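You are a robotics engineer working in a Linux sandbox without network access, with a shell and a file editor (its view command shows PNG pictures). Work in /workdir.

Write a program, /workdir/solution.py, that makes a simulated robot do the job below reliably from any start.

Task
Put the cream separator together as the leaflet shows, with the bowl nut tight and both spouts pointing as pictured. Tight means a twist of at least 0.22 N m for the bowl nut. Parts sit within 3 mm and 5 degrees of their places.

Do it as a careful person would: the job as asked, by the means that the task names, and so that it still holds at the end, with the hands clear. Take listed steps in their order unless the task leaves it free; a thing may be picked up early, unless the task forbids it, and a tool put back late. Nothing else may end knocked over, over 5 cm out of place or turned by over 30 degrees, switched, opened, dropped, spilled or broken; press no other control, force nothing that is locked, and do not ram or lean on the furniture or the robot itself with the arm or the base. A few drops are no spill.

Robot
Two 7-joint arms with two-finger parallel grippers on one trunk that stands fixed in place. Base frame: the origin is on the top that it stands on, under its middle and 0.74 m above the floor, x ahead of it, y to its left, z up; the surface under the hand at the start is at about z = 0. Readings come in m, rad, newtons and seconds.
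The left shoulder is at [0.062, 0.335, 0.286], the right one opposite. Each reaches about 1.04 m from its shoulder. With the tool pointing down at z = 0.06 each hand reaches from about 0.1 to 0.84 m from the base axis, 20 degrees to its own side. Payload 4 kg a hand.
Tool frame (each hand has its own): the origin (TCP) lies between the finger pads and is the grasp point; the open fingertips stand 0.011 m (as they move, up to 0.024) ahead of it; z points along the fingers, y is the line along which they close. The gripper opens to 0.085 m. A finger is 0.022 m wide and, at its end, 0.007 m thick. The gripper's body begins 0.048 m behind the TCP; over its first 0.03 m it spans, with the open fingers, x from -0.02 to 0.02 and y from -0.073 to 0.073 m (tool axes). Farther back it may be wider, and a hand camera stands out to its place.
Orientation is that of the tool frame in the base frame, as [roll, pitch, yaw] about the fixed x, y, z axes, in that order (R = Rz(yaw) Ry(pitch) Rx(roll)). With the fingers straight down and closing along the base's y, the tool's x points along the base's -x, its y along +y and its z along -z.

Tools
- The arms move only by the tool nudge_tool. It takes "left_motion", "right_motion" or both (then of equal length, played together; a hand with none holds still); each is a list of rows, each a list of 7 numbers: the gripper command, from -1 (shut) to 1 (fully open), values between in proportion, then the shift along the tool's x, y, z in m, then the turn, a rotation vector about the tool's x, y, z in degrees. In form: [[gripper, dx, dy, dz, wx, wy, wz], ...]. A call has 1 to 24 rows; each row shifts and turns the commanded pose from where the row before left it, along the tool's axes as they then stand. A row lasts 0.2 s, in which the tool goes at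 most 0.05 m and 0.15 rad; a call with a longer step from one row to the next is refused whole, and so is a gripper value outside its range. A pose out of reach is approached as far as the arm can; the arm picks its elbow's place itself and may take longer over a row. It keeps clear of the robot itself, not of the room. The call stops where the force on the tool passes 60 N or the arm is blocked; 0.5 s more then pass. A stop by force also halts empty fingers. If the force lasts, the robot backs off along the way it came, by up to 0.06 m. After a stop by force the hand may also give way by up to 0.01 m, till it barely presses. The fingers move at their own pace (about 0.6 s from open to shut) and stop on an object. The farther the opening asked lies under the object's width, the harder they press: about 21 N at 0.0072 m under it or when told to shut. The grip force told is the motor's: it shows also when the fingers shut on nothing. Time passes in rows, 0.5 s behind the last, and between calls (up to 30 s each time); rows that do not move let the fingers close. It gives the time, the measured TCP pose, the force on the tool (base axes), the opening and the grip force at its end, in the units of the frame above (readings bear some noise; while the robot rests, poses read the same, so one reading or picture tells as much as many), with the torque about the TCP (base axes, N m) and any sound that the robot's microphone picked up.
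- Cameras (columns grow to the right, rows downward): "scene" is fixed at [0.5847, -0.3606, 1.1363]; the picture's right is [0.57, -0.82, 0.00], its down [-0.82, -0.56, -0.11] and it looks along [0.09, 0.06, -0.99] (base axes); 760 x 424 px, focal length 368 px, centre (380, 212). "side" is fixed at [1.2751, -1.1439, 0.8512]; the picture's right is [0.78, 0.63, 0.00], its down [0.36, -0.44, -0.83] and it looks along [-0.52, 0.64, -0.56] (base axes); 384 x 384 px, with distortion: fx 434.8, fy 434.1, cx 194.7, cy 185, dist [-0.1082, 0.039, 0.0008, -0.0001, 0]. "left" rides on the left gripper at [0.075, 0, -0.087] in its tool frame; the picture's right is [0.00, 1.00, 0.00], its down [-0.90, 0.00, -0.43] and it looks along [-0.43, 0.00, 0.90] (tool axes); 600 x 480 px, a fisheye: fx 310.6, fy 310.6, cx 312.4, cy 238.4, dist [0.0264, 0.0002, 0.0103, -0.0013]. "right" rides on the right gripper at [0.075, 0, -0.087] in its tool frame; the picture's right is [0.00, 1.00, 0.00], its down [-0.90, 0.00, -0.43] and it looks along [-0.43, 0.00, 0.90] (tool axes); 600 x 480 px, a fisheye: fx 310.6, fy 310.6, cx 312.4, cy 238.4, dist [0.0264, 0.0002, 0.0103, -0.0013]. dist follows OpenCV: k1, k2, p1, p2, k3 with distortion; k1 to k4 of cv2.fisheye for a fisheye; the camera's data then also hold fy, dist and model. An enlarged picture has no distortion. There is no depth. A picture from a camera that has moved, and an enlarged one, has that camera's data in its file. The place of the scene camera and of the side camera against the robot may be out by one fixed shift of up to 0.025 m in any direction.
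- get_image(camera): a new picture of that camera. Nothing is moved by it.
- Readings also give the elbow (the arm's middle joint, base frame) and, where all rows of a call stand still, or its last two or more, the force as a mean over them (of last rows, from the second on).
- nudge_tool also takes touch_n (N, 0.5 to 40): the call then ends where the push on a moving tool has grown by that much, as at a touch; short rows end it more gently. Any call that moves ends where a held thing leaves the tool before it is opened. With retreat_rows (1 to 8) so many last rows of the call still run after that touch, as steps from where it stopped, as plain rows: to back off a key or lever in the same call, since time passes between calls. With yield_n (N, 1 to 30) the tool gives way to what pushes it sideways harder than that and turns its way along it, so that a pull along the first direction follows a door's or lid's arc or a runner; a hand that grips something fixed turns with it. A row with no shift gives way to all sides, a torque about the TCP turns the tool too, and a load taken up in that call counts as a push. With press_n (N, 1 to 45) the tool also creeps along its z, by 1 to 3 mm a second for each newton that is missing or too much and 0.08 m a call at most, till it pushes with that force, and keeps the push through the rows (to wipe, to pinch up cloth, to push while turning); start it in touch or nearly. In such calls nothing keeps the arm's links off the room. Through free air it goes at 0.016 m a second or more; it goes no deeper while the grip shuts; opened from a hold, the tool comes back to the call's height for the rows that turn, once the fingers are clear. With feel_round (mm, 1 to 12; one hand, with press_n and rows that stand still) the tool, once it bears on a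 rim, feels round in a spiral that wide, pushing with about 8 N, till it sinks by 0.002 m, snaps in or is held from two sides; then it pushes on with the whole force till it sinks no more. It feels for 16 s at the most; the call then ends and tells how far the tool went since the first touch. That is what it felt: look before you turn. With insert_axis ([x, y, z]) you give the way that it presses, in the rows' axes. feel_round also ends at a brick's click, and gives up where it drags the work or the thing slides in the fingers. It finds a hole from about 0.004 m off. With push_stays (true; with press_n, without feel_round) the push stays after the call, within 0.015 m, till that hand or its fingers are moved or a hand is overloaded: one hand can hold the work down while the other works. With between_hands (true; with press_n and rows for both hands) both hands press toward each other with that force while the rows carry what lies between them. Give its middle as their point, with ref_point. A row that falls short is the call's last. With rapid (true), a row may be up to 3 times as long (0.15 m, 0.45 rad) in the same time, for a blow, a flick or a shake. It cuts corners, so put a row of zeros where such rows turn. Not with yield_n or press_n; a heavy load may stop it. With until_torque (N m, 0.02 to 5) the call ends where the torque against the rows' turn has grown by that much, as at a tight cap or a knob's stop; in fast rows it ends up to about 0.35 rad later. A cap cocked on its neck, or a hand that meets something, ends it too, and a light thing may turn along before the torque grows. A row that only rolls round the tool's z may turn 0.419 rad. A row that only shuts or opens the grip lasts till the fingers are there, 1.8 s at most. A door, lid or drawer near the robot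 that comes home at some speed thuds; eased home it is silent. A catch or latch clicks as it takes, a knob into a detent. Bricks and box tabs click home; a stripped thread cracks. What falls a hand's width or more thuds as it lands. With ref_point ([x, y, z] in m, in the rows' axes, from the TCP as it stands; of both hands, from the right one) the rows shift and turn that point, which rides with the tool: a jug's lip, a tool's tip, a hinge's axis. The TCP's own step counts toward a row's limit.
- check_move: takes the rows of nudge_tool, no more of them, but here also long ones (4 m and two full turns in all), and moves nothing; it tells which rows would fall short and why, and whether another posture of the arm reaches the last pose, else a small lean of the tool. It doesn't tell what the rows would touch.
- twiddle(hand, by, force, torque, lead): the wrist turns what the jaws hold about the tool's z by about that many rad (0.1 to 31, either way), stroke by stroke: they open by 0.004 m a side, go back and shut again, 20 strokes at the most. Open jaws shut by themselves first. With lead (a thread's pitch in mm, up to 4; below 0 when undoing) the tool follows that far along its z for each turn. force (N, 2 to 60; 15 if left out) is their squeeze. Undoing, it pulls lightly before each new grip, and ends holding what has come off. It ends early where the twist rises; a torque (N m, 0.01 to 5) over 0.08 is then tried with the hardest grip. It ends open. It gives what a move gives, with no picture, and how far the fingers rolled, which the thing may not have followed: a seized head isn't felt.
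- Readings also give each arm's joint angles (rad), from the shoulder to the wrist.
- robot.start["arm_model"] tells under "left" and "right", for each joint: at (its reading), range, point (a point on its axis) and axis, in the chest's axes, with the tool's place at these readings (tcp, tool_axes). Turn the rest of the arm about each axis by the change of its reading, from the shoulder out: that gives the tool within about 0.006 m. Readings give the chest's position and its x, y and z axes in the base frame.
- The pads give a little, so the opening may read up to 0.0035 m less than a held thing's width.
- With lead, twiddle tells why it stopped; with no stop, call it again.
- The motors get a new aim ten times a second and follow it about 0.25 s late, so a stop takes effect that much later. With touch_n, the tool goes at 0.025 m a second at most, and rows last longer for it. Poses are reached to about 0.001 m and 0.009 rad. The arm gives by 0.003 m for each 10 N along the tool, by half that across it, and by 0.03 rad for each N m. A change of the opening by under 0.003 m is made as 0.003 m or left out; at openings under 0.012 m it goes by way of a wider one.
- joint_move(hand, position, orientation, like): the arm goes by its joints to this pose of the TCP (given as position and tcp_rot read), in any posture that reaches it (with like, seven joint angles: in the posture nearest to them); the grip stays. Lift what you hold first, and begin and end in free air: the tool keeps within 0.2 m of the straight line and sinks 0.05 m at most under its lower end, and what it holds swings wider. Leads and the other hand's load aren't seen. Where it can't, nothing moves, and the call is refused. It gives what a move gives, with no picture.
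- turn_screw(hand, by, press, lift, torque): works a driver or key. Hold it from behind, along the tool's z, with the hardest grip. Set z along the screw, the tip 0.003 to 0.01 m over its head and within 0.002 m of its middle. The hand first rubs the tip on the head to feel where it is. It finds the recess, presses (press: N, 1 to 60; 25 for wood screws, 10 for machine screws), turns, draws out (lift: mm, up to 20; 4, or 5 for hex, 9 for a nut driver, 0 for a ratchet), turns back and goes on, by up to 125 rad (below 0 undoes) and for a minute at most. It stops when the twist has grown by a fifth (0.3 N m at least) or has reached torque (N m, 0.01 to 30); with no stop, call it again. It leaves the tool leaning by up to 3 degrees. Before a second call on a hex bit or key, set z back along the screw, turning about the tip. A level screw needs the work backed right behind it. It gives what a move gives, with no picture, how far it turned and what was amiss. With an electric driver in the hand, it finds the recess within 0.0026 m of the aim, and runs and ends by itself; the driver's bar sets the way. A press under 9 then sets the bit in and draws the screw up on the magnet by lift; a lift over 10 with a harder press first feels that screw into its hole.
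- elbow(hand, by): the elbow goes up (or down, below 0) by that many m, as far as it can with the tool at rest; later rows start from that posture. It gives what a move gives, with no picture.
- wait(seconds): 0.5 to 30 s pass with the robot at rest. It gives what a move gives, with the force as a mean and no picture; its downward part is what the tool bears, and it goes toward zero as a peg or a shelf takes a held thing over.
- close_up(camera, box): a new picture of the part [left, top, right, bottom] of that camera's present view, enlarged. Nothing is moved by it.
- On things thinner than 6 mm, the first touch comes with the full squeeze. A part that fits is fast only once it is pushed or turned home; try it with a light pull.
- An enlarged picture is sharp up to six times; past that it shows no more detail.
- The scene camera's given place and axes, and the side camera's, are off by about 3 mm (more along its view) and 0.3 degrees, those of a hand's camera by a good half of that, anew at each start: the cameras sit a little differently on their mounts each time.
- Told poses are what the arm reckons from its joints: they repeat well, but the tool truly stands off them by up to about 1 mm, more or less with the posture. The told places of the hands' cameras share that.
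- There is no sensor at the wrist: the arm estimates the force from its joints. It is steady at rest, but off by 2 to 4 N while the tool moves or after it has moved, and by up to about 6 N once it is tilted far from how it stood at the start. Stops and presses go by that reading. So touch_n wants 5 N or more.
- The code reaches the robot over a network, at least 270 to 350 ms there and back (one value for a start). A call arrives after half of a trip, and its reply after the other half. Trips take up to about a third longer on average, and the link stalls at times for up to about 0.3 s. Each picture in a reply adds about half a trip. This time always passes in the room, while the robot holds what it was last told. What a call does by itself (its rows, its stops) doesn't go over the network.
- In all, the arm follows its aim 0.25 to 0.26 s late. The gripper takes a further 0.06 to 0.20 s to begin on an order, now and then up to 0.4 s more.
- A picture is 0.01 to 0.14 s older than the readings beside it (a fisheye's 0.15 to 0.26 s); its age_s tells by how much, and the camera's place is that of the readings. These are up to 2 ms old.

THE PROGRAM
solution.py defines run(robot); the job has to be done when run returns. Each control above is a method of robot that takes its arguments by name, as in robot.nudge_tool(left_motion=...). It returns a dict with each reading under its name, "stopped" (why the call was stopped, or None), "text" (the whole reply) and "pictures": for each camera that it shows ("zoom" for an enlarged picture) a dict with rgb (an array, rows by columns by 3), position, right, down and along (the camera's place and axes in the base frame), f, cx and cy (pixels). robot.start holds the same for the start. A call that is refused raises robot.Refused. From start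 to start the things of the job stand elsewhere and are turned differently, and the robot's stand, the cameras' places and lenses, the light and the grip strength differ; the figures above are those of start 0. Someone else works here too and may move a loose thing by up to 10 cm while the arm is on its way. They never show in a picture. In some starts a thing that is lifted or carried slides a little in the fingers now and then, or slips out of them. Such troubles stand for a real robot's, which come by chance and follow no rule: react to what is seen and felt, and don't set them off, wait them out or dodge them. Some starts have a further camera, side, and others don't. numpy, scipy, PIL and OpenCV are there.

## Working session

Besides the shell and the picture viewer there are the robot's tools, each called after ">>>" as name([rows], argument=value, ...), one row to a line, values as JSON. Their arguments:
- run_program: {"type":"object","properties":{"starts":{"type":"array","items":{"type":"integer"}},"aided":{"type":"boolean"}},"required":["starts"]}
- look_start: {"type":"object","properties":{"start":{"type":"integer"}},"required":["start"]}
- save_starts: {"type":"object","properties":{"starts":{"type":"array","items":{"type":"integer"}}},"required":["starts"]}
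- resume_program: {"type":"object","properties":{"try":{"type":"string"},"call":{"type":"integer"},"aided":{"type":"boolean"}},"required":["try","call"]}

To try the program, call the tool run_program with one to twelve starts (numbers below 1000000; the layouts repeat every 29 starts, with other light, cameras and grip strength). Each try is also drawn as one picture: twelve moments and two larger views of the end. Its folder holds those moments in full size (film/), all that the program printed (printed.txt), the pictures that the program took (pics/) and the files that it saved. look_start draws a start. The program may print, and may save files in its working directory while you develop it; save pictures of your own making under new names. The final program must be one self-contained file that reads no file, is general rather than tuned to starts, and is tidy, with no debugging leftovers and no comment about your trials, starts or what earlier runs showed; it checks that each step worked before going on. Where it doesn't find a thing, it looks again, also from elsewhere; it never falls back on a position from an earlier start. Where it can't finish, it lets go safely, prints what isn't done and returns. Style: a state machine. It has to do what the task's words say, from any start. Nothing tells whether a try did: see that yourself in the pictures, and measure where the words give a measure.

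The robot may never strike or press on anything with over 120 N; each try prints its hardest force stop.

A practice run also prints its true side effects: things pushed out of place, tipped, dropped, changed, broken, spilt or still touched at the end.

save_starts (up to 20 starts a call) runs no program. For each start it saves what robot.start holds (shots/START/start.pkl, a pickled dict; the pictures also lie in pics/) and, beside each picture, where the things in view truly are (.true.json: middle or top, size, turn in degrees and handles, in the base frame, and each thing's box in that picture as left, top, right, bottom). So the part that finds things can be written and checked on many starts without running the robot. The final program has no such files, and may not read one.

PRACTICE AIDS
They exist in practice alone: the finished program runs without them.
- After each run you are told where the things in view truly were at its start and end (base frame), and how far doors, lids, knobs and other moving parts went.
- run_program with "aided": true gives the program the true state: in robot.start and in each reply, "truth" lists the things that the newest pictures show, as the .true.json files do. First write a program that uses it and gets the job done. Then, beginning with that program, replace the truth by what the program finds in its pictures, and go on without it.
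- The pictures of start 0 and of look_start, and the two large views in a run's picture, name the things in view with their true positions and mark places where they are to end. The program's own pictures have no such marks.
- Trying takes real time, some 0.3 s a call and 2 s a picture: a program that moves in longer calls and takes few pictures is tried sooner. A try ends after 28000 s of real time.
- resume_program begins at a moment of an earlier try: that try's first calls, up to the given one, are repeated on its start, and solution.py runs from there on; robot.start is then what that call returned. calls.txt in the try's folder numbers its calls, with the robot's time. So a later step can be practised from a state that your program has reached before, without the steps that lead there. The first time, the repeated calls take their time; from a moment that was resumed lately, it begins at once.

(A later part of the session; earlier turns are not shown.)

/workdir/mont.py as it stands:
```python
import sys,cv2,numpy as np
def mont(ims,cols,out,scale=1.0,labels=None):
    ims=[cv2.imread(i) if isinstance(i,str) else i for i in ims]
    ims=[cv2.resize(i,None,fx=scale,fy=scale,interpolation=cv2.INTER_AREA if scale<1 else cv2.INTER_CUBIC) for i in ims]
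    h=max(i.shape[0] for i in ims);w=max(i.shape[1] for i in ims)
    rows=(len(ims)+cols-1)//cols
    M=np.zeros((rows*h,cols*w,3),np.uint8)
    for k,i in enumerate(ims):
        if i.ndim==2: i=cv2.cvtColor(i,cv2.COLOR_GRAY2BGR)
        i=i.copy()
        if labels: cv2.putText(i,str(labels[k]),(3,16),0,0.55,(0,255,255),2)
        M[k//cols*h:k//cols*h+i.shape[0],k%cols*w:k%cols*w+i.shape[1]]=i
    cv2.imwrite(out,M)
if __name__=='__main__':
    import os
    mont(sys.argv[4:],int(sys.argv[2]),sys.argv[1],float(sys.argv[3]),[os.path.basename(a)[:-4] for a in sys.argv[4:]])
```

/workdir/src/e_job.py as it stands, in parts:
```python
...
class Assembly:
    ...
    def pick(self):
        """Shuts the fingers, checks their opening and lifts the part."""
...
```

>>> run_program(starts=[29,30,31,32,33,34,35,36,37,38,39,40])

```text
start 29: the program ran to its end; ended at 199 s after 74 calls; force stops 0; side effects: none; picture: runs/029_start29/film.png
truly, at the start (base frame, m): separator stand middle [0.506, -0.191, 0.048], turned 92.0 degrees; bowl bottom middle [0.499, -0.408, 0.054], turned 86.0 degrees; bowl gasket middle [0.674, -0.342, 0.024], turned 86.0 degrees; milk distributor middle [0.494, -0.486, 0.032], turned 86.0 degrees; cone disc middle [0.573, -0.57, 0.029], turned 86.0 degrees; cone disc middle [0.568, -0.648, 0.029], turned 86.0 degrees; cone disc middle [0.579, -0.492, 0.029], turned 86.0 degrees; cone disc middle [0.653, -0.654, 0.029], turned 86.0 degrees; cone disc middle [0.658, -0.576, 0.029], turned 86.0 degrees; cone disc middle [0.664, -0.498, 0.029], turned 86.0 degrees; copper top disc middle [0.584, -0.414, 0.035], turned 86.0 degrees; bowl hood middle [0.489, -0.564, 0.039], turned 86.0 degrees; skim milk spout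 middle [0.625, 0.006, 0.033], turned 136.0 degrees; cream spout middle [0.649, 0.17, 0.04], turned -97.0 degrees; float chamber middle [0.447, -0.005, 0.028], turned 88.0 degrees; milk float middle [0.669, -0.42, 0.022], turned 86.0 degrees
truly, at the end (base frame, m): separator stand middle [0.506, -0.191, 0.048], turned 92.0 degrees; bowl bottom middle [0.549, -0.19, 0.12], turned 88.0 degrees; bowl gasket middle [0.548, -0.19, 0.085], turned 95.0 degrees; milk distributor middle [0.494, -0.486, 0.032], turned 86.0 degrees; cone disc middle [0.573, -0.57, 0.029], turned 86.0 degrees; cone disc middle [0.568, -0.648, 0.029], turned 86.0 degrees; cone disc middle [0.579, -0.492, 0.029], turned 86.0 degrees; cone disc middle [0.653, -0.654, 0.029], turned 86.0 degrees; cone disc middle [0.658, -0.576, 0.029], turned 86.0 degrees; cone disc middle [0.664, -0.498, 0.029], turned 86.0 degrees; copper top disc middle [0.584, -0.414, 0.035], turned 86.0 degrees; bowl hood middle [0.489, -0.564, 0.039], turned 86.0 degrees; skim milk spout middle [0.625, 0.006, 0.033], turned 136.0 degrees; cream spout middle [0.649, 0.17, 0.04], turned -97.0 degrees; float chamber middle [0.447, -0.005, 0.028], turned 88.0 degrees; milk float middle [0.669, -0.42, 0.022], turned 86.0 degrees
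Not done: distributor, cone disc 1, cone disc 2, cone disc 3, cone disc 4, cone disc 5, cone disc 6, top disc, hood, bowl nut, skim milk spout, cream spout, float chamber, float, tank, plug

start 30: the program ran to its end; ended at 182 s after 73 calls; force stops 0; side effects: none; picture: runs/029_start30/film.png
truly, at the start (base frame, m): separator stand middle [0.5, -0.19, 0.048], turned 90.0 degrees; bowl bottom middle [0.48, -0.402, 0.054], turned 86.0 degrees; bowl gasket middle [0.654, -0.335, 0.024], turned 86.0 degrees; milk distributor middle [0.475, -0.48, 0.032], turned 86.0 degrees; cone disc middle [0.555, -0.563, 0.029], turned 86.0 degrees; cone disc middle [0.55, -0.641, 0.029], turned 86.0 degrees; cone disc middle [0.56, -0.485, 0.029], turned 86.0 degrees; cone disc middle [0.635, -0.646, 0.029], turned 86.0 degrees; cone disc middle [0.64, -0.568, 0.029], turned 86.0 degrees; cone disc middle [0.645, -0.491, 0.029], turned 86.0 degrees; copper top disc middle [0.565, -0.407, 0.035], turned 86.0 degrees; bowl hood middle [0.47, -0.558, 0.039], turned 86.0 degrees; skim milk spout middle [0.619, 0.003, 0.033], turned 143.0 degrees; cream spout middle [0.623, 0.168, 0.04], turned -90.0 degrees; float chamber middle [0.443, -0.029, 0.028], turned 95.0 degrees; milk float middle [0.649, -0.413, 0.022], turned 86.0 degrees
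truly, at the end (base frame, m): separator stand middle [0.5, -0.19, 0.048], turned 90.0 degrees; bowl bottom middle [0.542, -0.19, 0.12], turned 90.0 degrees; bowl gasket middle [0.542, -0.19, 0.085], turned 96.0 degrees; milk distributor middle [0.475, -0.48, 0.032], turned 86.0 degrees; cone disc middle [0.555, -0.563, 0.029], turned 86.0 degrees; cone disc middle [0.55, -0.641, 0.029], turned 86.0 degrees; cone disc middle [0.56, -0.485, 0.029], turned 86.0 degrees; cone disc middle [0.635, -0.646, 0.029], turned 86.0 degrees; cone disc middle [0.64, -0.568, 0.029], turned 86.0 degrees; cone disc middle [0.645, -0.491, 0.029], turned 86.0 degrees; copper top disc middle [0.565, -0.407, 0.035], turned 86.0 degrees; bowl hood middle [0.47, -0.558, 0.039], turned 86.0 degrees; skim milk spout middle [0.619, 0.003, 0.033], turned 143.0 degrees; cream spout middle [0.623, 0.168, 0.04], turned -90.0 degrees; float chamber middle [0.443, -0.029, 0.028], turned 95.0 degrees; milk float middle [0.649, -0.413, 0.022], turned 86.0 degrees
Not done: distributor, cone disc 1, cone disc 2, cone disc 3, cone disc 4, cone disc 5, cone disc 6, top disc, hood, bowl nut, skim milk spout, cream spout, float chamber, float, tank, plug

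start 31: the program ran to its end; ended at 204 s after 71 calls; force stops 0; side effects: none; picture: runs/029_start31/film.png
truly, at the start (base frame, m): separator stand middle [0.5, -0.19, 0.048], turned 90.0 degrees; bowl bottom middle [0.502, -0.408, 0.054], turned 92.0 degrees; bowl gasket middle [0.669, -0.324, 0.024], turned 92.0 degrees; milk distributor middle [0.505, -0.486, 0.032], turned 92.0 degrees; cone disc middle [0.592, -0.56, 0.029], turned 92.0 degrees; cone disc middle [0.595, -0.638, 0.029], turned 92.0 degrees; cone disc middle [0.589, -0.483, 0.029], turned 92.0 degrees; cone disc middle [0.68, -0.635, 0.029], turned 92.0 degrees; cone disc middle [0.677, -0.557, 0.029], turned 92.0 degrees; cone disc middle [0.674, -0.479, 0.029], turned 92.0 degrees; copper top disc middle [0.587, -0.405, 0.035], turned 92.0 degrees; bowl hood middle [0.507, -0.564, 0.039], turned 92.0 degrees; skim milk spout middle [0.623, -0.004, 0.033], turned 141.0 degrees; cream spout middle [0.633, 0.162, 0.04], turned -92.0 degrees; float chamber middle [0.447, -0.03, 0.028], turned 93.0 degrees; milk float middle [0.672, -0.402, 0.022], turned 92.0 degrees
truly, at the end (base frame, m): separator stand middle [0.5, -0.19, 0.048], turned 90.0 degrees; bowl bottom middle [0.542, -0.19, 0.12], turned 90.0 degrees; bowl gasket middle [0.543, -0.19, 0.085], turned 98.0 degrees; milk distributor middle [0.505, -0.486, 0.032], turned 92.0 degrees; cone disc middle [0.592, -0.56, 0.029], turned 92.0 degrees; cone disc middle [0.595, -0.638, 0.029], turned 92.0 degrees; cone disc middle [0.59, -0.483, 0.029], turned 92.0 degrees; cone disc middle [0.68, -0.635, 0.029], turned 92.0 degrees; cone disc middle [0.677, -0.557, 0.029], turned 92.0 degrees; cone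 disc middle [0.674, -0.479, 0.029], turned 92.0 degrees; copper top disc middle [0.587, -0.405, 0.035], turned 92.0 degrees; bowl hood middle [0.507, -0.564, 0.039], turned 92.0 degrees; skim milk spout middle [0.623, -0.004, 0.033], turned 141.0 degrees; cream spout middle [0.633, 0.162, 0.04], turned -92.0 degrees; float chamber middle [0.447, -0.03, 0.028], turned 93.0 degrees; milk float middle [0.672, -0.402, 0.022], turned 92.0 degrees
Not done: distributor, cone disc 1, cone disc 2, cone disc 3, cone disc 4, cone disc 5, cone disc 6, top disc, hood, bowl nut, skim milk spout, cream spout, float chamber, float, tank, plug

start 32: the program ran to its end; ended at 376 s after 105 calls; force stops 0; side effects: none; picture: runs/029_start32/film.png
truly, at the start (base frame, m): separator stand middle [0.509, -0.191, 0.048], turned 92.0 degrees; bowl bottom middle [0.495, -0.412, 0.054], turned 90.0 degrees; bowl gasket middle [0.665, -0.334, 0.024], turned 90.0 degrees; milk distributor middle [0.495, -0.49, 0.032], turned 90.0 degrees; cone disc middle [0.58, -0.568, 0.029], turned 90.0 degrees; cone disc middle [0.58, -0.646, 0.029], turned 90.0 degrees; cone disc middle [0.58, -0.49, 0.029], turned 90.0 degrees; cone disc middle [0.665, -0.646, 0.029], turned 90.0 degrees; cone disc middle [0.665, -0.568, 0.029], turned 90.0 degrees; cone disc middle [0.665, -0.49, 0.029], turned 90.0 degrees; copper top disc middle [0.58, -0.412, 0.035], turned 90.0 degrees; bowl hood middle [0.495, -0.568, 0.039], turned 90.0 degrees; skim milk spout middle [0.634, 0.001, 0.033], turned 138.0 degrees; cream spout middle [0.653, 0.165, 0.04], turned -95.0 degrees; float chamber middle [0.457, -0.015, 0.028], turned 90.0 degrees; milk float middle [0.665, -0.412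, 0.022], turned 90.0 degrees
truly, at the end (base frame, m): separator stand middle [0.509, -0.191, 0.048], turned 92.0 degrees; bowl bottom middle [0.552, -0.189, 0.12], turned 88.0 degrees; bowl gasket middle [0.552, -0.188, 0.085], turned 99.0 degrees; milk distributor middle [0.495, -0.49, 0.032], turned 90.0 degrees; cone disc middle [0.58, -0.568, 0.029], turned 90.0 degrees; cone disc middle [0.58, -0.646, 0.029], turned 90.0 degrees; cone disc middle [0.58, -0.49, 0.029], turned 90.0 degrees; cone disc middle [0.665, -0.646, 0.029], turned 90.0 degrees; cone disc middle [0.665, -0.568, 0.029], turned 90.0 degrees; cone disc middle [0.665, -0.49, 0.029], turned 90.0 degrees; copper top disc middle [0.58, -0.412, 0.035], turned 90.0 degrees; bowl hood middle [0.495, -0.568, 0.039], turned 90.0 degrees; skim milk spout middle [0.634, 0.001, 0.033], turned 138.0 degrees; cream spout middle [0.653, 0.165, 0.04], turned -95.0 degrees; float chamber middle [0.457, -0.015, 0.028], turned 90.0 degrees; milk float middle [0.665, -0.412, 0.022], turned 90.0 degrees
Not done: distributor, cone disc 1, cone disc 2, cone disc 3, cone disc 4, cone disc 5, cone disc 6, top disc, hood, bowl nut, skim milk spout, cream spout, float chamber, float, tank, plug

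start 33: the program ran to its end; ended at 204 s after 73 calls; force stops 0; side effects: none; picture: runs/029_start33/film.png
truly, at the start (base frame, m): separator stand middle [0.5, -0.188, 0.048], turned 91.0 degrees; bowl bottom middle [0.508, -0.41, 0.054], turned 87.0 degrees; bowl gasket middle [0.681, -0.34, 0.024], turned 87.0 degrees; milk distributor middle [0.504, -0.487, 0.032], turned 87.0 degrees; cone disc middle [0.585, -0.569, 0.029], turned 87.0 degrees; cone disc middle [0.581, -0.647, 0.029], turned 87.0 degrees; cone disc middle [0.589, -0.492, 0.029], turned 87.0 degrees; cone disc middle [0.666, -0.651, 0.029], turned 87.0 degrees; cone disc middle [0.67, -0.574, 0.029], turned 87.0 degrees; cone disc middle [0.674, -0.496, 0.029], turned 87.0 degrees; copper top disc middle [0.593, -0.414, 0.035], turned 87.0 degrees; bowl hood middle [0.5, -0.565, 0.039], turned 87.0 degrees; skim milk spout middle [0.634, -0.005, 0.033], turned 138.0 degrees; cream spout middle [0.652, 0.16, 0.04], turned -95.0 degrees; float chamber middle [0.457, -0.022, 0.028], turned 90.0 degrees; milk float middle [0.678, -0.418, 0.022], turned 87.0 degrees
truly, at the end (base frame, m): separator stand middle [0.5, -0.188, 0.048], turned 91.0 degrees; bowl bottom middle [0.543, -0.188, 0.12], turned 91.0 degrees; bowl gasket middle [0.543, -0.187, 0.085], turned 100.0 degrees; milk distributor middle [0.504, -0.487, 0.032], turned 87.0 degrees; cone disc middle [0.585, -0.569, 0.029], turned 87.0 degrees; cone disc middle [0.581, -0.647, 0.029], turned 87.0 degrees; cone disc middle [0.589, -0.492, 0.029], turned 87.0 degrees; cone disc middle [0.666, -0.652, 0.029], turned 87.0 degrees; cone disc middle [0.67, -0.574, 0.029], turned 87.0 degrees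; cone disc middle [0.674, -0.496, 0.029], turned 87.0 degrees; copper top disc middle [0.593, -0.414, 0.035], turned 87.0 degrees; bowl hood middle [0.5, -0.565, 0.039], turned 87.0 degrees; skim milk spout middle [0.634, -0.005, 0.033], turned 138.0 degrees; cream spout middle [0.652, 0.16, 0.04], turned -95.0 degrees; float chamber middle [0.457, -0.022, 0.028], turned 90.0 degrees; milk float middle [0.678, -0.418, 0.022], turned 87.0 degrees
Not done: distributor, cone disc 1, cone disc 2, cone disc 3, cone disc 4, cone disc 5, cone disc 6, top disc, hood, bowl nut, skim milk spout, cream spout, float chamber, float, tank, plug

start 34: the program ran to its end; ended at 201 s after 78 calls; force stops 0; side effects: none; picture: runs/029_start34/film.png
truly, at the start (base frame, m): separator stand middle [0.492, -0.189, 0.048], turned 88.0 degrees; bowl bottom middle [0.495, -0.412, 0.054], turned 90.0 degrees; bowl gasket middle [0.665, -0.334, 0.024], turned 90.0 degrees; milk distributor middle [0.495, -0.49, 0.032], turned 90.0 degrees; cone disc middle [0.58, -0.568, 0.029], turned 90.0 degrees; cone disc middle [0.58, -0.646, 0.029], turned 90.0 degrees; cone disc middle [0.58, -0.49, 0.029], turned 90.0 degrees; cone disc middle [0.665, -0.646, 0.029], turned 90.0 degrees; cone disc middle [0.665, -0.568, 0.029], turned 90.0 degrees; cone disc middle [0.665, -0.49, 0.029], turned 90.0 degrees; copper top disc middle [0.58, -0.412, 0.035], turned 90.0 degrees; bowl hood middle [0.495, -0.568, 0.039], turned 90.0 degrees; skim milk spout middle [0.625, -0.001, 0.033], turned 138.0 degrees; cream spout middle [0.643, 0.163, 0.04], turned -95.0 degrees; float chamber middle [0.447, -0.018, 0.028], turned 90.0 degrees; milk float middle [0.665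, -0.412, 0.022], turned 90.0 degrees
truly, at the end (base frame, m): separator stand middle [0.492, -0.189, 0.048], turned 88.0 degrees; bowl bottom middle [0.535, -0.19, 0.12], turned 90.0 degrees; bowl gasket middle [0.536, -0.19, 0.085], turned 100.0 degrees; milk distributor middle [0.495, -0.49, 0.032], turned 90.0 degrees; cone disc middle [0.58, -0.568, 0.029], turned 90.0 degrees; cone disc middle [0.58, -0.646, 0.029], turned 90.0 degrees; cone disc middle [0.58, -0.49, 0.029], turned 90.0 degrees; cone disc middle [0.665, -0.646, 0.029], turned 90.0 degrees; cone disc middle [0.665, -0.568, 0.029], turned 90.0 degrees; cone disc middle [0.665, -0.49, 0.029], turned 90.0 degrees; copper top disc middle [0.58, -0.412, 0.035], turned 90.0 degrees; bowl hood middle [0.495, -0.568, 0.039], turned 90.0 degrees; skim milk spout middle [0.625, -0.001, 0.033], turned 138.0 degrees; cream spout middle [0.643, 0.163, 0.04], turned -95.0 degrees; float chamber middle [0.447, -0.018, 0.028], turned 90.0 degrees; milk float middle [0.665, -0.412, 0.022], turned 90.0 degrees
Not done: distributor, cone disc 1, cone disc 2, cone disc 3, cone disc 4, cone disc 5, cone disc 6, top disc, hood, bowl nut, skim milk spout, cream spout, float chamber, float, tank, plug

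start 35: the program ran to its end; ended at 204 s after 77 calls; force stops 0; side effects: none; picture: runs/029_start35/film.png
truly, at the start (base frame, m): separator stand middle [0.5, -0.19, 0.048], turned 90.0 degrees; bowl bottom middle [0.505, -0.414, 0.054], turned 88.0 degrees; bowl gasket middle [0.678, -0.342, 0.024], turned 88.0 degrees; milk distributor middle [0.503, -0.492, 0.032], turned 88.0 degrees; cone disc middle [0.585, -0.572, 0.029], turned 88.0 degrees; cone disc middle [0.582, -0.65, 0.029], turned 88.0 degrees; cone disc middle [0.588, -0.495, 0.029], turned 88.0 degrees; cone disc middle [0.667, -0.653, 0.029], turned 88.0 degrees; cone disc middle [0.67, -0.575, 0.029], turned 88.0 degrees; cone disc middle [0.673, -0.497, 0.029], turned 88.0 degrees; copper top disc middle [0.59, -0.417, 0.035], turned 88.0 degrees; bowl hood middle [0.5, -0.57, 0.039], turned 88.0 degrees; skim milk spout middle [0.625, 0.0, 0.033], turned 137.0 degrees; cream spout middle [0.646, 0.164, 0.04], turned -96.0 degrees; float chamber middle [0.447, -0.014, 0.028], turned 89.0 degrees; milk float middle [0.675, -0.419, 0.022], turned 88.0 degrees
truly, at the end (base frame, m): separator stand middle [0.5, -0.19, 0.048], turned 90.0 degrees; bowl bottom middle [0.543, -0.19, 0.12], turned 88.0 degrees; bowl gasket middle [0.537, -0.179, 0.087], turned 84.0 degrees; milk distributor middle [0.503, -0.492, 0.032], turned 88.0 degrees; cone disc middle [0.585, -0.572, 0.029], turned 88.0 degrees; cone disc middle [0.582, -0.65, 0.029], turned 88.0 degrees; cone disc middle [0.588, -0.495, 0.029], turned 88.0 degrees; cone disc middle [0.667, -0.653, 0.029], turned 88.0 degrees; cone disc middle [0.67, -0.575, 0.029], turned 88.0 degrees; cone disc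 middle [0.673, -0.497, 0.029], turned 88.0 degrees; copper top disc middle [0.59, -0.417, 0.035], turned 88.0 degrees; bowl hood middle [0.5, -0.57, 0.039], turned 88.0 degrees; skim milk spout middle [0.625, 0.0, 0.033], turned 137.0 degrees; cream spout middle [0.646, 0.164, 0.04], turned -96.0 degrees; float chamber middle [0.447, -0.014, 0.028], turned 89.0 degrees; milk float middle [0.675, -0.419, 0.022], turned 88.0 degrees
Not done: distributor, cone disc 1, cone disc 2, cone disc 3, cone disc 4, cone disc 5, cone disc 6, top disc, hood, bowl nut, skim milk spout, cream spout, float chamber, float, tank, plug

start 36: the program ran to its end; ended at 187 s after 77 calls; force stops 0; side effects: none; picture: runs/029_start36/film.png
truly, at the start (base frame, m): separator stand middle [0.492, -0.19, 0.048], turned 90.0 degrees; bowl bottom middle [0.495, -0.412, 0.054], turned 90.0 degrees; bowl gasket middle [0.665, -0.334, 0.024], turned 90.0 degrees; milk distributor middle [0.495, -0.49, 0.032], turned 90.0 degrees; cone disc middle [0.58, -0.568, 0.029], turned 90.0 degrees; cone disc middle [0.58, -0.646, 0.029], turned 90.0 degrees; cone disc middle [0.58, -0.49, 0.029], turned 90.0 degrees; cone disc middle [0.665, -0.646, 0.029], turned 90.0 degrees; cone disc middle [0.665, -0.568, 0.029], turned 90.0 degrees; cone disc middle [0.665, -0.49, 0.029], turned 90.0 degrees; copper top disc middle [0.58, -0.412, 0.035], turned 90.0 degrees; bowl hood middle [0.495, -0.568, 0.039], turned 90.0 degrees; skim milk spout middle [0.647, -0.002, 0.033], turned 142.0 degrees; cream spout middle [0.654, 0.164, 0.04], turned -91.0 degrees; float chamber middle [0.471, -0.031, 0.028], turned 94.0 degrees; milk float middle [0.665, -0.412, 0.022],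 turned 90.0 degrees
truly, at the end (base frame, m): separator stand middle [0.492, -0.19, 0.048], turned 90.0 degrees; bowl bottom middle [0.535, -0.189, 0.12], turned 89.0 degrees; bowl gasket middle [0.535, -0.189, 0.085], turned 97.0 degrees; milk distributor middle [0.494, -0.49, 0.032], turned 90.0 degrees; cone disc middle [0.58, -0.568, 0.029], turned 90.0 degrees; cone disc middle [0.58, -0.646, 0.029], turned 90.0 degrees; cone disc middle [0.579, -0.49, 0.029], turned 90.0 degrees; cone disc middle [0.665, -0.645, 0.029], turned 90.0 degrees; cone disc middle [0.664, -0.567, 0.029], turned 90.0 degrees; cone disc middle [0.664, -0.489, 0.029], turned 90.0 degrees; copper top disc middle [0.579, -0.412, 0.035], turned 90.0 degrees; bowl hood middle [0.495, -0.568, 0.039], turned 90.0 degrees; skim milk spout middle [0.647, -0.002, 0.033], turned 142.0 degrees; cream spout middle [0.654, 0.164, 0.04], turned -91.0 degrees; float chamber middle [0.471, -0.031, 0.028], turned 94.0 degrees; milk float middle [0.664, -0.411, 0.022], turned 90.0 degrees
Not done: distributor, cone disc 1, cone disc 2, cone disc 3, cone disc 4, cone disc 5, cone disc 6, top disc, hood, bowl nut, skim milk spout, cream spout, float chamber, float, tank, plug

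start 37: the program ran to its end; ended at 185 s after 72 calls; force stops 0; side effects: none; picture: runs/029_start37/film.png
truly, at the start (base frame, m): separator stand middle [0.5, -0.19, 0.048], turned 90.0 degrees; bowl bottom middle [0.486, -0.411, 0.054], turned 92.0 degrees; bowl gasket middle [0.653, -0.326, 0.024], turned 92.0 degrees; milk distributor middle [0.489, -0.488, 0.032], turned 92.0 degrees; cone disc middle [0.577, -0.563, 0.029], turned 92.0 degrees; cone disc middle [0.581, -0.641, 0.029], turned 92.0 degrees; cone disc middle [0.574, -0.485, 0.029], turned 92.0 degrees; cone disc middle [0.666, -0.637, 0.029], turned 92.0 degrees; cone disc middle [0.662, -0.559, 0.029], turned 92.0 degrees; cone disc middle [0.659, -0.482, 0.029], turned 92.0 degrees; copper top disc middle [0.571, -0.407, 0.035], turned 92.0 degrees; bowl hood middle [0.492, -0.566, 0.039], turned 92.0 degrees; skim milk spout middle [0.642, 0.008, 0.033], turned 143.0 degrees; cream spout middle [0.645, 0.174, 0.04], turned -90.0 degrees; float chamber middle [0.466, -0.025, 0.028], turned 95.0 degrees; milk float middle [0.656, -0.404, 0.022], turned 92.0 degrees
truly, at the end (base frame, m): separator stand middle [0.5, -0.19, 0.048], turned 90.0 degrees; bowl bottom middle [0.543, -0.19, 0.12], turned 92.0 degrees; bowl gasket middle [0.542, -0.19, 0.085], turned 101.0 degrees; milk distributor middle [0.489, -0.488, 0.032], turned 92.0 degrees; cone disc middle [0.577, -0.563, 0.029], turned 92.0 degrees; cone disc middle [0.581, -0.641, 0.029], turned 92.0 degrees; cone disc middle [0.574, -0.485, 0.029], turned 92.0 degrees; cone disc middle [0.666, -0.637, 0.029], turned 92.0 degrees; cone disc middle [0.662, -0.559, 0.029], turned 92.0 degrees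; cone disc middle [0.659, -0.482, 0.029], turned 92.0 degrees; copper top disc middle [0.571, -0.407, 0.035], turned 92.0 degrees; bowl hood middle [0.492, -0.566, 0.039], turned 92.0 degrees; skim milk spout middle [0.642, 0.008, 0.033], turned 143.0 degrees; cream spout middle [0.645, 0.174, 0.04], turned -90.0 degrees; float chamber middle [0.466, -0.025, 0.028], turned 95.0 degrees; milk float middle [0.656, -0.404, 0.022], turned 92.0 degrees
Not done: distributor, cone disc 1, cone disc 2, cone disc 3, cone disc 4, cone disc 5, cone disc 6, top disc, hood, bowl nut, skim milk spout, cream spout, float chamber, float, tank, plug

start 38: the program ran to its end; ended at 181 s after 71 calls; force stops 0; side effects: none; picture: runs/029_start38/film.png
truly, at the start (base frame, m): separator stand middle [0.5, -0.19, 0.048], turned 90.0 degrees; bowl bottom middle [0.509, -0.411, 0.054], turned 88.0 degrees; bowl gasket middle [0.682, -0.34, 0.024], turned 88.0 degrees; milk distributor middle [0.506, -0.489, 0.032], turned 88.0 degrees; cone disc middle [0.588, -0.57, 0.029], turned 88.0 degrees; cone disc middle [0.585, -0.648, 0.029], turned 88.0 degrees; cone disc middle [0.591, -0.492, 0.029], turned 88.0 degrees; cone disc middle [0.67, -0.651, 0.029], turned 88.0 degrees; cone disc middle [0.673, -0.574, 0.029], turned 88.0 degrees; cone disc middle [0.676, -0.496, 0.029], turned 88.0 degrees; copper top disc middle [0.594, -0.414, 0.035], turned 88.0 degrees; bowl hood middle [0.503, -0.567, 0.039], turned 88.0 degrees; skim milk spout middle [0.623, -0.003, 0.033], turned 138.0 degrees; cream spout middle [0.643, 0.161, 0.04], turned -95.0 degrees; float chamber middle [0.445, -0.018, 0.028], turned 90.0 degrees; milk float middle [0.679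, -0.418, 0.022], turned 88.0 degrees
truly, at the end (base frame, m): separator stand middle [0.5, -0.19, 0.048], turned 90.0 degrees; bowl bottom middle [0.543, -0.19, 0.12], turned 83.0 degrees; bowl gasket middle [0.543, -0.19, 0.085], turned 96.0 degrees; milk distributor middle [0.506, -0.489, 0.032], turned 88.0 degrees; cone disc middle [0.588, -0.57, 0.029], turned 88.0 degrees; cone disc middle [0.585, -0.648, 0.029], turned 88.0 degrees; cone disc middle [0.591, -0.492, 0.029], turned 88.0 degrees; cone disc middle [0.67, -0.651, 0.029], turned 88.0 degrees; cone disc middle [0.673, -0.574, 0.029], turned 88.0 degrees; cone disc middle [0.676, -0.496, 0.029], turned 88.0 degrees; copper top disc middle [0.594, -0.414, 0.035], turned 88.0 degrees; bowl hood middle [0.503, -0.567, 0.039], turned 88.0 degrees; skim milk spout middle [0.623, -0.003, 0.033], turned 138.0 degrees; cream spout middle [0.643, 0.161, 0.04], turned -95.0 degrees; float chamber middle [0.445, -0.018, 0.028], turned 90.0 degrees; milk float middle [0.679, -0.418, 0.022], turned 88.0 degrees
Not done: distributor, cone disc 1, cone disc 2, cone disc 3, cone disc 4, cone disc 5, cone disc 6, top disc, hood, bowl nut, skim milk spout, cream spout, float chamber, float, tank, plug

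start 39: the program ran to its end; ended at 188 s after 70 calls; force stops 0; side effects: none; picture: runs/029_start39/film.png
truly, at the start (base frame, m): separator stand middle [0.5, -0.19, 0.048], turned 90.0 degrees; bowl bottom middle [0.508, -0.403, 0.054], turned 86.0 degrees; bowl gasket middle [0.684, -0.337, 0.024], turned 86.0 degrees; milk distributor middle [0.503, -0.481, 0.032], turned 86.0 degrees; cone disc middle [0.582, -0.564, 0.029], turned 86.0 degrees; cone disc middle [0.576, -0.642, 0.029], turned 86.0 degrees; cone disc middle [0.588, -0.487, 0.029], turned 86.0 degrees; cone disc middle [0.661, -0.648, 0.029], turned 86.0 degrees; cone disc middle [0.667, -0.57, 0.029], turned 86.0 degrees; cone disc middle [0.672, -0.493, 0.029], turned 86.0 degrees; copper top disc middle [0.593, -0.409, 0.035], turned 86.0 degrees; bowl hood middle [0.497, -0.558, 0.039], turned 86.0 degrees; skim milk spout middle [0.617, 0.005, 0.033], turned 137.0 degrees; cream spout middle [0.639, 0.169, 0.04], turned -96.0 degrees; float chamber middle [0.439, -0.008, 0.028], turned 89.0 degrees; milk float middle [0.678, -0.415, 0.022], turned 86.0 degrees
truly, at the end (base frame, m): separator stand middle [0.5, -0.19, 0.048], turned 90.0 degrees; bowl bottom middle [0.543, -0.19, 0.12], turned 89.0 degrees; bowl gasket middle [0.544, -0.19, 0.085], turned 98.0 degrees; milk distributor middle [0.503, -0.48, 0.032], turned 86.0 degrees; cone disc middle [0.582, -0.564, 0.029], turned 86.0 degrees; cone disc middle [0.576, -0.642, 0.029], turned 86.0 degrees; cone disc middle [0.588, -0.487, 0.029], turned 86.0 degrees; cone disc middle [0.661, -0.648, 0.029], turned 86.0 degrees; cone disc middle [0.667, -0.57, 0.029], turned 86.0 degrees; cone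 disc middle [0.672, -0.493, 0.029], turned 86.0 degrees; copper top disc middle [0.593, -0.409, 0.035], turned 86.0 degrees; bowl hood middle [0.497, -0.558, 0.039], turned 86.0 degrees; skim milk spout middle [0.617, 0.005, 0.033], turned 137.0 degrees; cream spout middle [0.639, 0.169, 0.04], turned -96.0 degrees; float chamber middle [0.439, -0.008, 0.028], turned 89.0 degrees; milk float middle [0.678, -0.415, 0.022], turned 86.0 degrees
Not done: distributor, cone disc 1, cone disc 2, cone disc 3, cone disc 4, cone disc 5, cone disc 6, top disc, hood, bowl nut, skim milk spout, cream spout, float chamber, float, tank, plug

start 40: the program ran to its end; ended at 198 s after 79 calls; force stops 0; side effects: none; picture: runs/029_start40/film.png
truly, at the start (base frame, m): separator stand middle [0.507, -0.192, 0.048], turned 89.0 degrees; bowl bottom middle [0.512, -0.407, 0.054], turned 90.0 degrees; bowl gasket middle [0.682, -0.329, 0.024], turned 90.0 degrees; milk distributor middle [0.512, -0.485, 0.032], turned 90.0 degrees; cone disc middle [0.597, -0.563, 0.029], turned 90.0 degrees; cone disc middle [0.597, -0.641, 0.029], turned 90.0 degrees; cone disc middle [0.597, -0.485, 0.029], turned 90.0 degrees; cone disc middle [0.682, -0.641, 0.029], turned 90.0 degrees; cone disc middle [0.682, -0.563, 0.029], turned 90.0 degrees; cone disc middle [0.682, -0.485, 0.029], turned 90.0 degrees; copper top disc middle [0.597, -0.407, 0.035], turned 90.0 degrees; bowl hood middle [0.512, -0.563, 0.039], turned 90.0 degrees; skim milk spout middle [0.617, 0.0, 0.033], turned 143.0 degrees; cream spout middle [0.622, 0.166, 0.04], turned -90.0 degrees; float chamber middle [0.441, -0.03, 0.028], turned 95.0 degrees; milk float middle [0.682,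 -0.407, 0.022], turned 90.0 degrees
truly, at the end (base frame, m): separator stand middle [0.507, -0.192, 0.048], turned 89.0 degrees; bowl bottom middle [0.55, -0.192, 0.12], turned 90.0 degrees; bowl gasket middle [0.55, -0.192, 0.085], turned 100.0 degrees; milk distributor middle [0.512, -0.485, 0.032], turned 90.0 degrees; cone disc middle [0.597, -0.563, 0.029], turned 90.0 degrees; cone disc middle [0.597, -0.641, 0.029], turned 90.0 degrees; cone disc middle [0.597, -0.485, 0.029], turned 90.0 degrees; cone disc middle [0.682, -0.641, 0.029], turned 90.0 degrees; cone disc middle [0.682, -0.563, 0.029], turned 90.0 degrees; cone disc middle [0.682, -0.485, 0.029], turned 90.0 degrees; copper top disc middle [0.597, -0.407, 0.035], turned 90.0 degrees; bowl hood middle [0.512, -0.563, 0.039], turned 90.0 degrees; skim milk spout middle [0.617, 0.0, 0.033], turned 143.0 degrees; cream spout middle [0.622, 0.166, 0.04], turned -90.0 degrees; float chamber middle [0.441, -0.03, 0.028], turned 95.0 degrees; milk float middle [0.682, -0.407, 0.022], turned 90.0 degrees
Not done: distributor, cone disc 1, cone disc 2, cone disc 3, cone disc 4, cone disc 5, cone disc 6, top disc, hood, bowl nut, skim milk spout, cream spout, float chamber, float, tank, plug
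```

```bash
cd /workdir; for s in 29 30 31 32 33 34 35 36 37 38 39 40; do echo "== $s $(grep -h experiment runs/029_start$s/log.txt)"; sed -n '/choose(1)/,$p' runs/029_start$s/log.txt | grep -E "fit (align|verify|approach)|locate|pick|nudge|insert|touch|STOP|INTERR" | sed 's/GASKET//; s/at \[[^]]*\]//' | tail -n +4| cut -c1-110; done
```

```text
== 29 
[57]   fit approach  d [-0.3  0.2  0.6]  tilt 22.4 0.84
[59] pick(1) -> CARRY t=169 w 4.0 [-45  59 -39  89 -24  35 105]
[69] insert(1) -> RELEASE t=187 [-0.9  0.2  7.3] w 4.0
[73]   fit verify  d [-0.5  0.2  0.5]  tilt 1.7 0.83
== 30 
[56]   fit approach  d [-0.3 -0.1  0.1]  tilt 9.9 0.87
[58] pick(1) -> CARRY t=152 w 4.1 [-48  60 -39  95 -33  32 116]
[68] insert(1) -> RELEASE t=170 [-0.4  0.2  7.4] w 4.1
[72]   fit verify  d [-0.4 -0.3  0.4]  tilt 2.0 0.77
== 31 [0] experiment: gasket off by [ 3.8 -2.5  0. ]
[58]   fit approach  d [ 0.3 -0.1  0.2]  tilt 8.4 0.91
[60] pick(1) -> CARRY t=179 w 4.3 [-47  62 -41  93 -29  31 111]
[66] insert(1) -> RELEASE t=192 [ 3.7 -2.9 10. ] w 4.3
[70]   fit verify  d [ 0.3 -0.4 -0.1]  tilt 3.0 0.75
== 32 
[55]   fit approach  d [-0.2 -0.7  0.7]  tilt 18.3 0.91
[57]   STOP nudge_tool stopped in row 5 (right hand): the held thing left the tool; the commanded pose is now 
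[57] pick(1) INTERRUPTED the part left the fingers [ 642.2 -334.6   83.8] w 0.0 [-0.8  1.  -0.6  1.6 -0.7  0.6
[77] locate(1) -> SEARCH t=270 right 240 -1 250.00
[88] locate(1) -> APPROACH t=338 right 240 -1 250.00
[92] pick(1) -> CARRY t=348 w 5.3 [-50  63 -43  93 -28  33 111]
[100] insert(1) -> RELEASE t=364 [-0.5 -0.1  7.7] w 4.4
[104]   fit verify  d [1.  0.5 1.2]  tilt 3.5 0.86
== 33 
[56]   fit approach  d [ 0.  -0.5  0.3]  tilt 9.3 0.95
[58] pick(1) -> CARRY t=174 w 4.4 [-47  63 -42  89 -26  34 108]
[68] insert(1) -> RELEASE t=192 [-0.3  0.5  8. ] w 4.4
[72]   fit verify  d [0.7 0.  1.7]  tilt 2.9 0.78
== 34 [0] experiment: gasket off by [-3.2  3.2  0. ]
[54]   fit approach  d [-0.  -0.9  0.5]  tilt 15.7 0.92
[56] pick(1) -> CARRY t=156 w 4.4 [-49  63 -45  93 -21  31 104]
[64] insert(1) -> RELEASE t=172 [-3.2  3.3 10.3] w 4.4
[68]   fit verify  d [-2.2  1.7  4.9]  tilt 10.6 0.83
[68]   fit verify  d [-2.2  1.7  0.6]  tilt 11.0 0.83
[70]   fit verify  d [-2.9  2.1  4.9]  tilt 4.5 0.51
[70]   fit verify  d [-2.3  1.9  0.2]  tilt 11.0 0.80
[75] nudge(1) -> VERIFY t=195
[77]   fit verify  d [ 1.3 -1.   0.6]  tilt 1.7 0.85
== 35 [0] experiment: gasket off by [-0.5  4.5  0. ]
[53]   fit approach  d [-0.2 -0.1  0.6]  tilt 17.9 0.92
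[55] pick(1) -> CARRY t=154 w 4.8 [-58  78 -70  89  28  35  66]
[61] insert(1) -> RELEASE t=167 [-0.1  4.4 10.7] w 4.5
[65]   fit verify  d [-0.2  4.7  4.3]  tilt 10.5 0.73
[65]   fit verify  d [-0.2  4.8  0.8]  tilt 13.7 0.78
[67]   fit verify  d [-0.2  4.6  3.9]  tilt 9.5 0.66
[67]   fit verify  d [-0.3  4.8 -0. ]  tilt 12.0 0.67
[72] nudge(1) -> VERIFY t=193
[74]   fit verify  d [-0.3 -1.1 -0.9]  tilt 2.1 0.48
[74]   fit verify  d [-0.3 -1.6 -5. ]  tilt 22.3 0.60
[76]   fit verify  d [-0.1 -0.5 -1.3]  tilt 2.1 0.61
== 36 
[59]   fit approach  d [ 0.2 -0.2  0.3]  tilt 8.6 0.91
[61] pick(1) -> CARRY t=157 w 4.4 [-51  65 -47  93 -16  30 101]
[72] insert(1) -> RELEASE t=176 [-0.5  0.3  7.7] w 4.4
[76]   fit verify  d [ 0.  -0.2  0. ]  tilt 1.5 0.79
== 37 
[55]   fit approach  d [-0.4 -0.  -0.6]  tilt 9.9 0.90
[57] pick(1) -> CARRY t=155 w 4.8 [-39  54 -25  97 -52  38 129]
[67] insert(1) -> RELEASE t=173 [-0.4  0.3  7.6] w 4.3
[71]   fit verify  d [ 0.5 -0.7  0.2]  tilt 1.0 0.76
== 38 
[54]   fit approach  d [-0.6 -0.2 -0.7]  tilt 9.5 0.93
[56] pick(1) -> CARRY t=151 w 4.3 [-39  58 -25  89 -48  42 124]
[66] insert(1) -> RELEASE t=169 [-0.9  0.   7.7] w 4.3
[70]   fit verify  d [1.4 0.6 0.5]  tilt 0.9 0.80
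== 39 
[56]   fit approach  d [-0.4 -0.4  0.4]  tilt 10.0 0.96
[58] pick(1) -> CARRY t=162 w 4.1 [-51  66 -49  89 -13  32  98]
[65] insert(1) -> RELEASE t=176 [-0.4  0.1  7.7] w 4.1
[69]   fit verify  d [ 0.5 -0.4 -0.3]  tilt 1.6 0.79
== 40 [0] experiment: gasket off by [-3.9  2.2  0. ]
[56]   fit approach  d [0.7 0.3 0.1]  tilt 8.0 0.87
[58] pick(1) -> CARRY t=155 w 4.3 [-45  62 -39  90 -30  33 111]
[64] insert(1) -> RELEASE t=168 [-3.5  1.8 10.4] w 4.3
[68]   fit verify  d [-2.   0.6  3.8]  tilt 7.8 0.79
[68]   fit verify  d [-2.   0.7 -0.5]  tilt 8.1 0.81
[70]   fit verify  d [-2.1  0.7  3.5]  tilt 8.3 0.73
[70]   fit verify  d [-2.1  0.7 -0.9]  tilt 8.5 0.73
[76] nudge(1) -> VERIFY t=192
[78]   fit verify  d [-0.4 -0.5 -0.6]  tilt 0.6 0.69
```

```bash
cd /workdir && sed -n '/release(1)/,$p' runs/029_start35/log.txt | cut -c1-150; sed -n '/pick(1) INT/,/pick(1) ->/p' runs/029_start32/log.txt | cut -c1-170; python3 mont.py v/m.png 4 0.6 runs/029_start35/ov/{065_verify_1b,074_verify_1,074_verify_1b,076_verify_1}.jpg $(ls runs/029_start32/ov/0[6-9]*_measure_1*.jpg | head -4)
```

```text
[63] release(1) -> VERIFY t=171 [-58  53 -76 122  28  14  53]
[65]   fit verify GASKET d [-0.2  4.7  4.3] at [ 542.7 -185.3   87.3] tilt 10.5 0.73
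[65]   fit verify GASKET d [-0.2  4.8  0.8] at [ 542.7 -185.2   88.3] tilt 13.7 0.78
[67]   fit verify GASKET d [-0.2  4.6  3.9] at [ 542.6 -185.3   86.9] tilt 9.5 0.66
[67]   fit verify GASKET d [-0.3  4.8 -0. ] at [ 542.6 -185.1   87.5] tilt 12.0 0.67
[67] verify(1) -> NUDGE t=179
[72] nudge(1) -> VERIFY t=193
[74]   fit verify GASKET d [-0.3 -1.1 -0.9] at [ 542.6 -191.1   82.1] tilt 2.1 0.48
[74]   fit verify GASKET d [-0.3 -1.6 -5. ] at [ 542.6 -191.5   82.5] tilt 22.3 0.60
[76]   fit verify GASKET d [-0.1 -0.5 -1.3] at [ 542.8 -190.4   81.7] tilt 2.1 0.61
[76] verify(1) -> CHOOSE t=200
[77] finish(2) -> END t=204
[57] pick(1) INTERRUPTED the part left the fingers [ 642.2 -334.6   83.8] w 0.0 [-0.8  1.  -0.6  1.6 -0.7  0.6  2.1]
[59] recover(1) -> SEARCH t=162
[69] search(1) -> CHOOSE t=212 DISC 582,-489,22 DISC 665,-489,22 DISC 581,-567,22 DISC 666,-567,22 DISC 666,-645,22 DISC 581,-645,22 DISTRIBUTOR 495,-488,9 COPPER 580,-41
[69] choose(1) -> SEARCH t=212
[75] search(1) -> CHOOSE t=249 DISC 580,-489,22 DISC 580,-567,23 DISC 665,-490,22 DISC 664,-568,23 NUT 579,-333,9 HOOD 495,-566,10 DISTRIBUTOR 495,-489,9 FLOAT 665,-412,9
[75] choose(1) -> LOCATE t=249
[77]   fit measure GASKET d [ -3.1  -6.  -12.3] at [454.8 -21.7  10.2] tilt 1.1 0.44
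[77]   fit measure GASKET d [-3.6 -3.  -5.9] at [454.3 -18.6  16.7] tilt 2.6 0.35
[77]   fit measure GASKET d [-0.1 -0.2  0.1] at [454.7 -21.9  10.1] tilt 0.1 0.38
[77] locate(1) -> SEARCH t=270 right 240 -1 250.00
[86] search(1) -> CHOOSE t=316 DISC 582,-489,22 DISC 665,-489,22 DISC 666,-567,22 DISC 581,-567,22 DISC 581,-645,22 DISC 666,-645,22 DISTRIBUTOR 495,-488,9 COPPER 580,-41
[86] choose(1) -> LOCATE t=316
[88]   fit measure GASKET d [ 0.4 -2.4 -3.2] at [ 666.5 -336.1   19.6] tilt 1.1 0.39
[88]   fit measure GASKET d [ 5.4 -3.9 -0.7] at [ 671.5 -337.6   22.1] tilt 22.1 0.80
[88] locate(1) -> APPROACH t=338 right 240 -1 250.00
[90] approach(1) -> PICK t=345
[92] pick(1) -> CARRY t=348 w 5.3 [-50  63 -43  93 -28  33 111]
```

View /workdir/v/m.png

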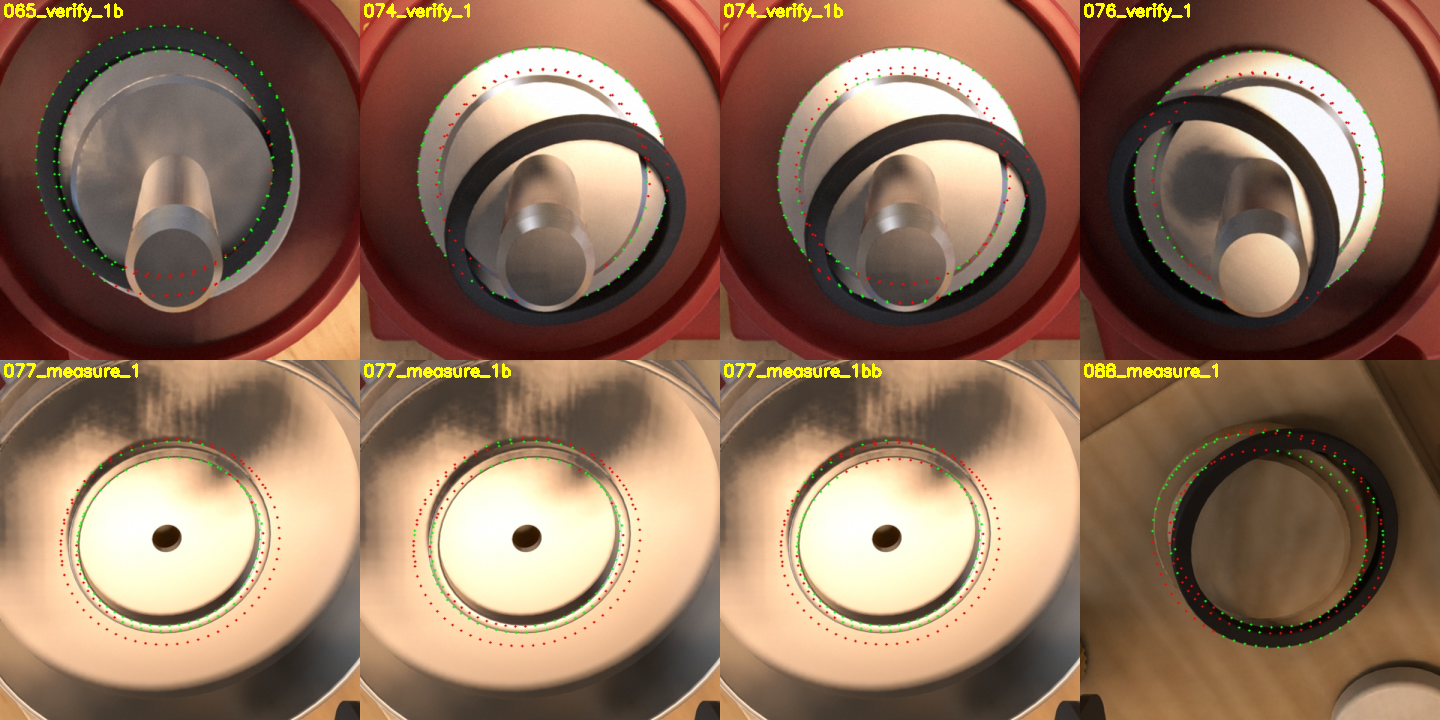

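```bash
cd /workdir && grep -H -B2 -A1 "left the fingers" runs/0*/log.txt | grep -v "^--" | cut -c6-190 | head -40; for b in 027 028 029; do echo $b picks $(cat runs/${b}_*/log.txt | grep -c "pick(.*CARRY"); done; grep -h "fit align" runs/02[789]*/log.txt | awk '{gsub(/[\[\]]/," "); if ($8<-2.5 && $NF>0.6 && $4!="GASKET") print $4,$6,$7,$8,$(NF-1),$NF}' | tr '\n' ';'
```

```text
027_start28/log.txt-[83] approach(13) -> PICK t=190
027_start28/log.txt-[85]   STOP nudge_tool stopped in row 5 (left hand): the held thing left the tool; the commanded pose is now the measured one
027_start28/log.txt:[85] pick(13) INTERRUPTED the part left the fingers [643.4 243.7 108.7] w 0.0 [ 0.2  0.8  0.1  1.2 -0.1  1.1 -0.1]
027_start28/log.txt-[87] recover(13) -> SEARCH t=197
027_start6/log.txt-[39]   STOP nudge_tool stopped in row 10 (right hand): the held thing left the tool; the commanded pose is now the measured one
027_start6/log.txt-[39]   TEXT nudge_tool tion: [0.0001, -0.0, 0.2858] chest axes: [[1.0, 0.0, 0.0], [0.0, 1.0, 0.0], [0.0, 0.0, 1.0]] heard: thud stopped in row 10 (right hand): the he
027_start6/log.txt:[39] read_socket(0) INTERRUPTED the part left the fingers [ 504.2 -414.7  260.9] w 0.0 [ 0.   0.4  0.3  1.5 -0.1  1.2  0.3]
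027_start6/log.txt-[41] recover(0) -> SEARCH t=106
029_start32/log.txt-[55] approach(1) -> PICK t=155
029_start32/log.txt-[57]   STOP nudge_tool stopped in row 5 (right hand): the held thing left the tool; the commanded pose is now the measured one
029_start32/log.txt:[57] pick(1) INTERRUPTED the part left the fingers [ 642.2 -334.6   83.8] w 0.0 [-0.8  1.  -0.6  1.6 -0.7  0.6  2.1]
029_start32/log.txt-[59] recover(1) -> SEARCH t=162
027 picks 89
028 picks 101
029 picks 24
TANK -2.2 -2.2 -2.7 0.7 0.81;CREAM 0.3 -3.5 -7.9 1.8 0.65;TANK 2.3 -2.6 -2.6 0.5 0.82;TANK 1.9 -1.5 -7.3 0.6 0.80;CHAMBER 0.1 0.8 -2.9 0.6 0.75;
```

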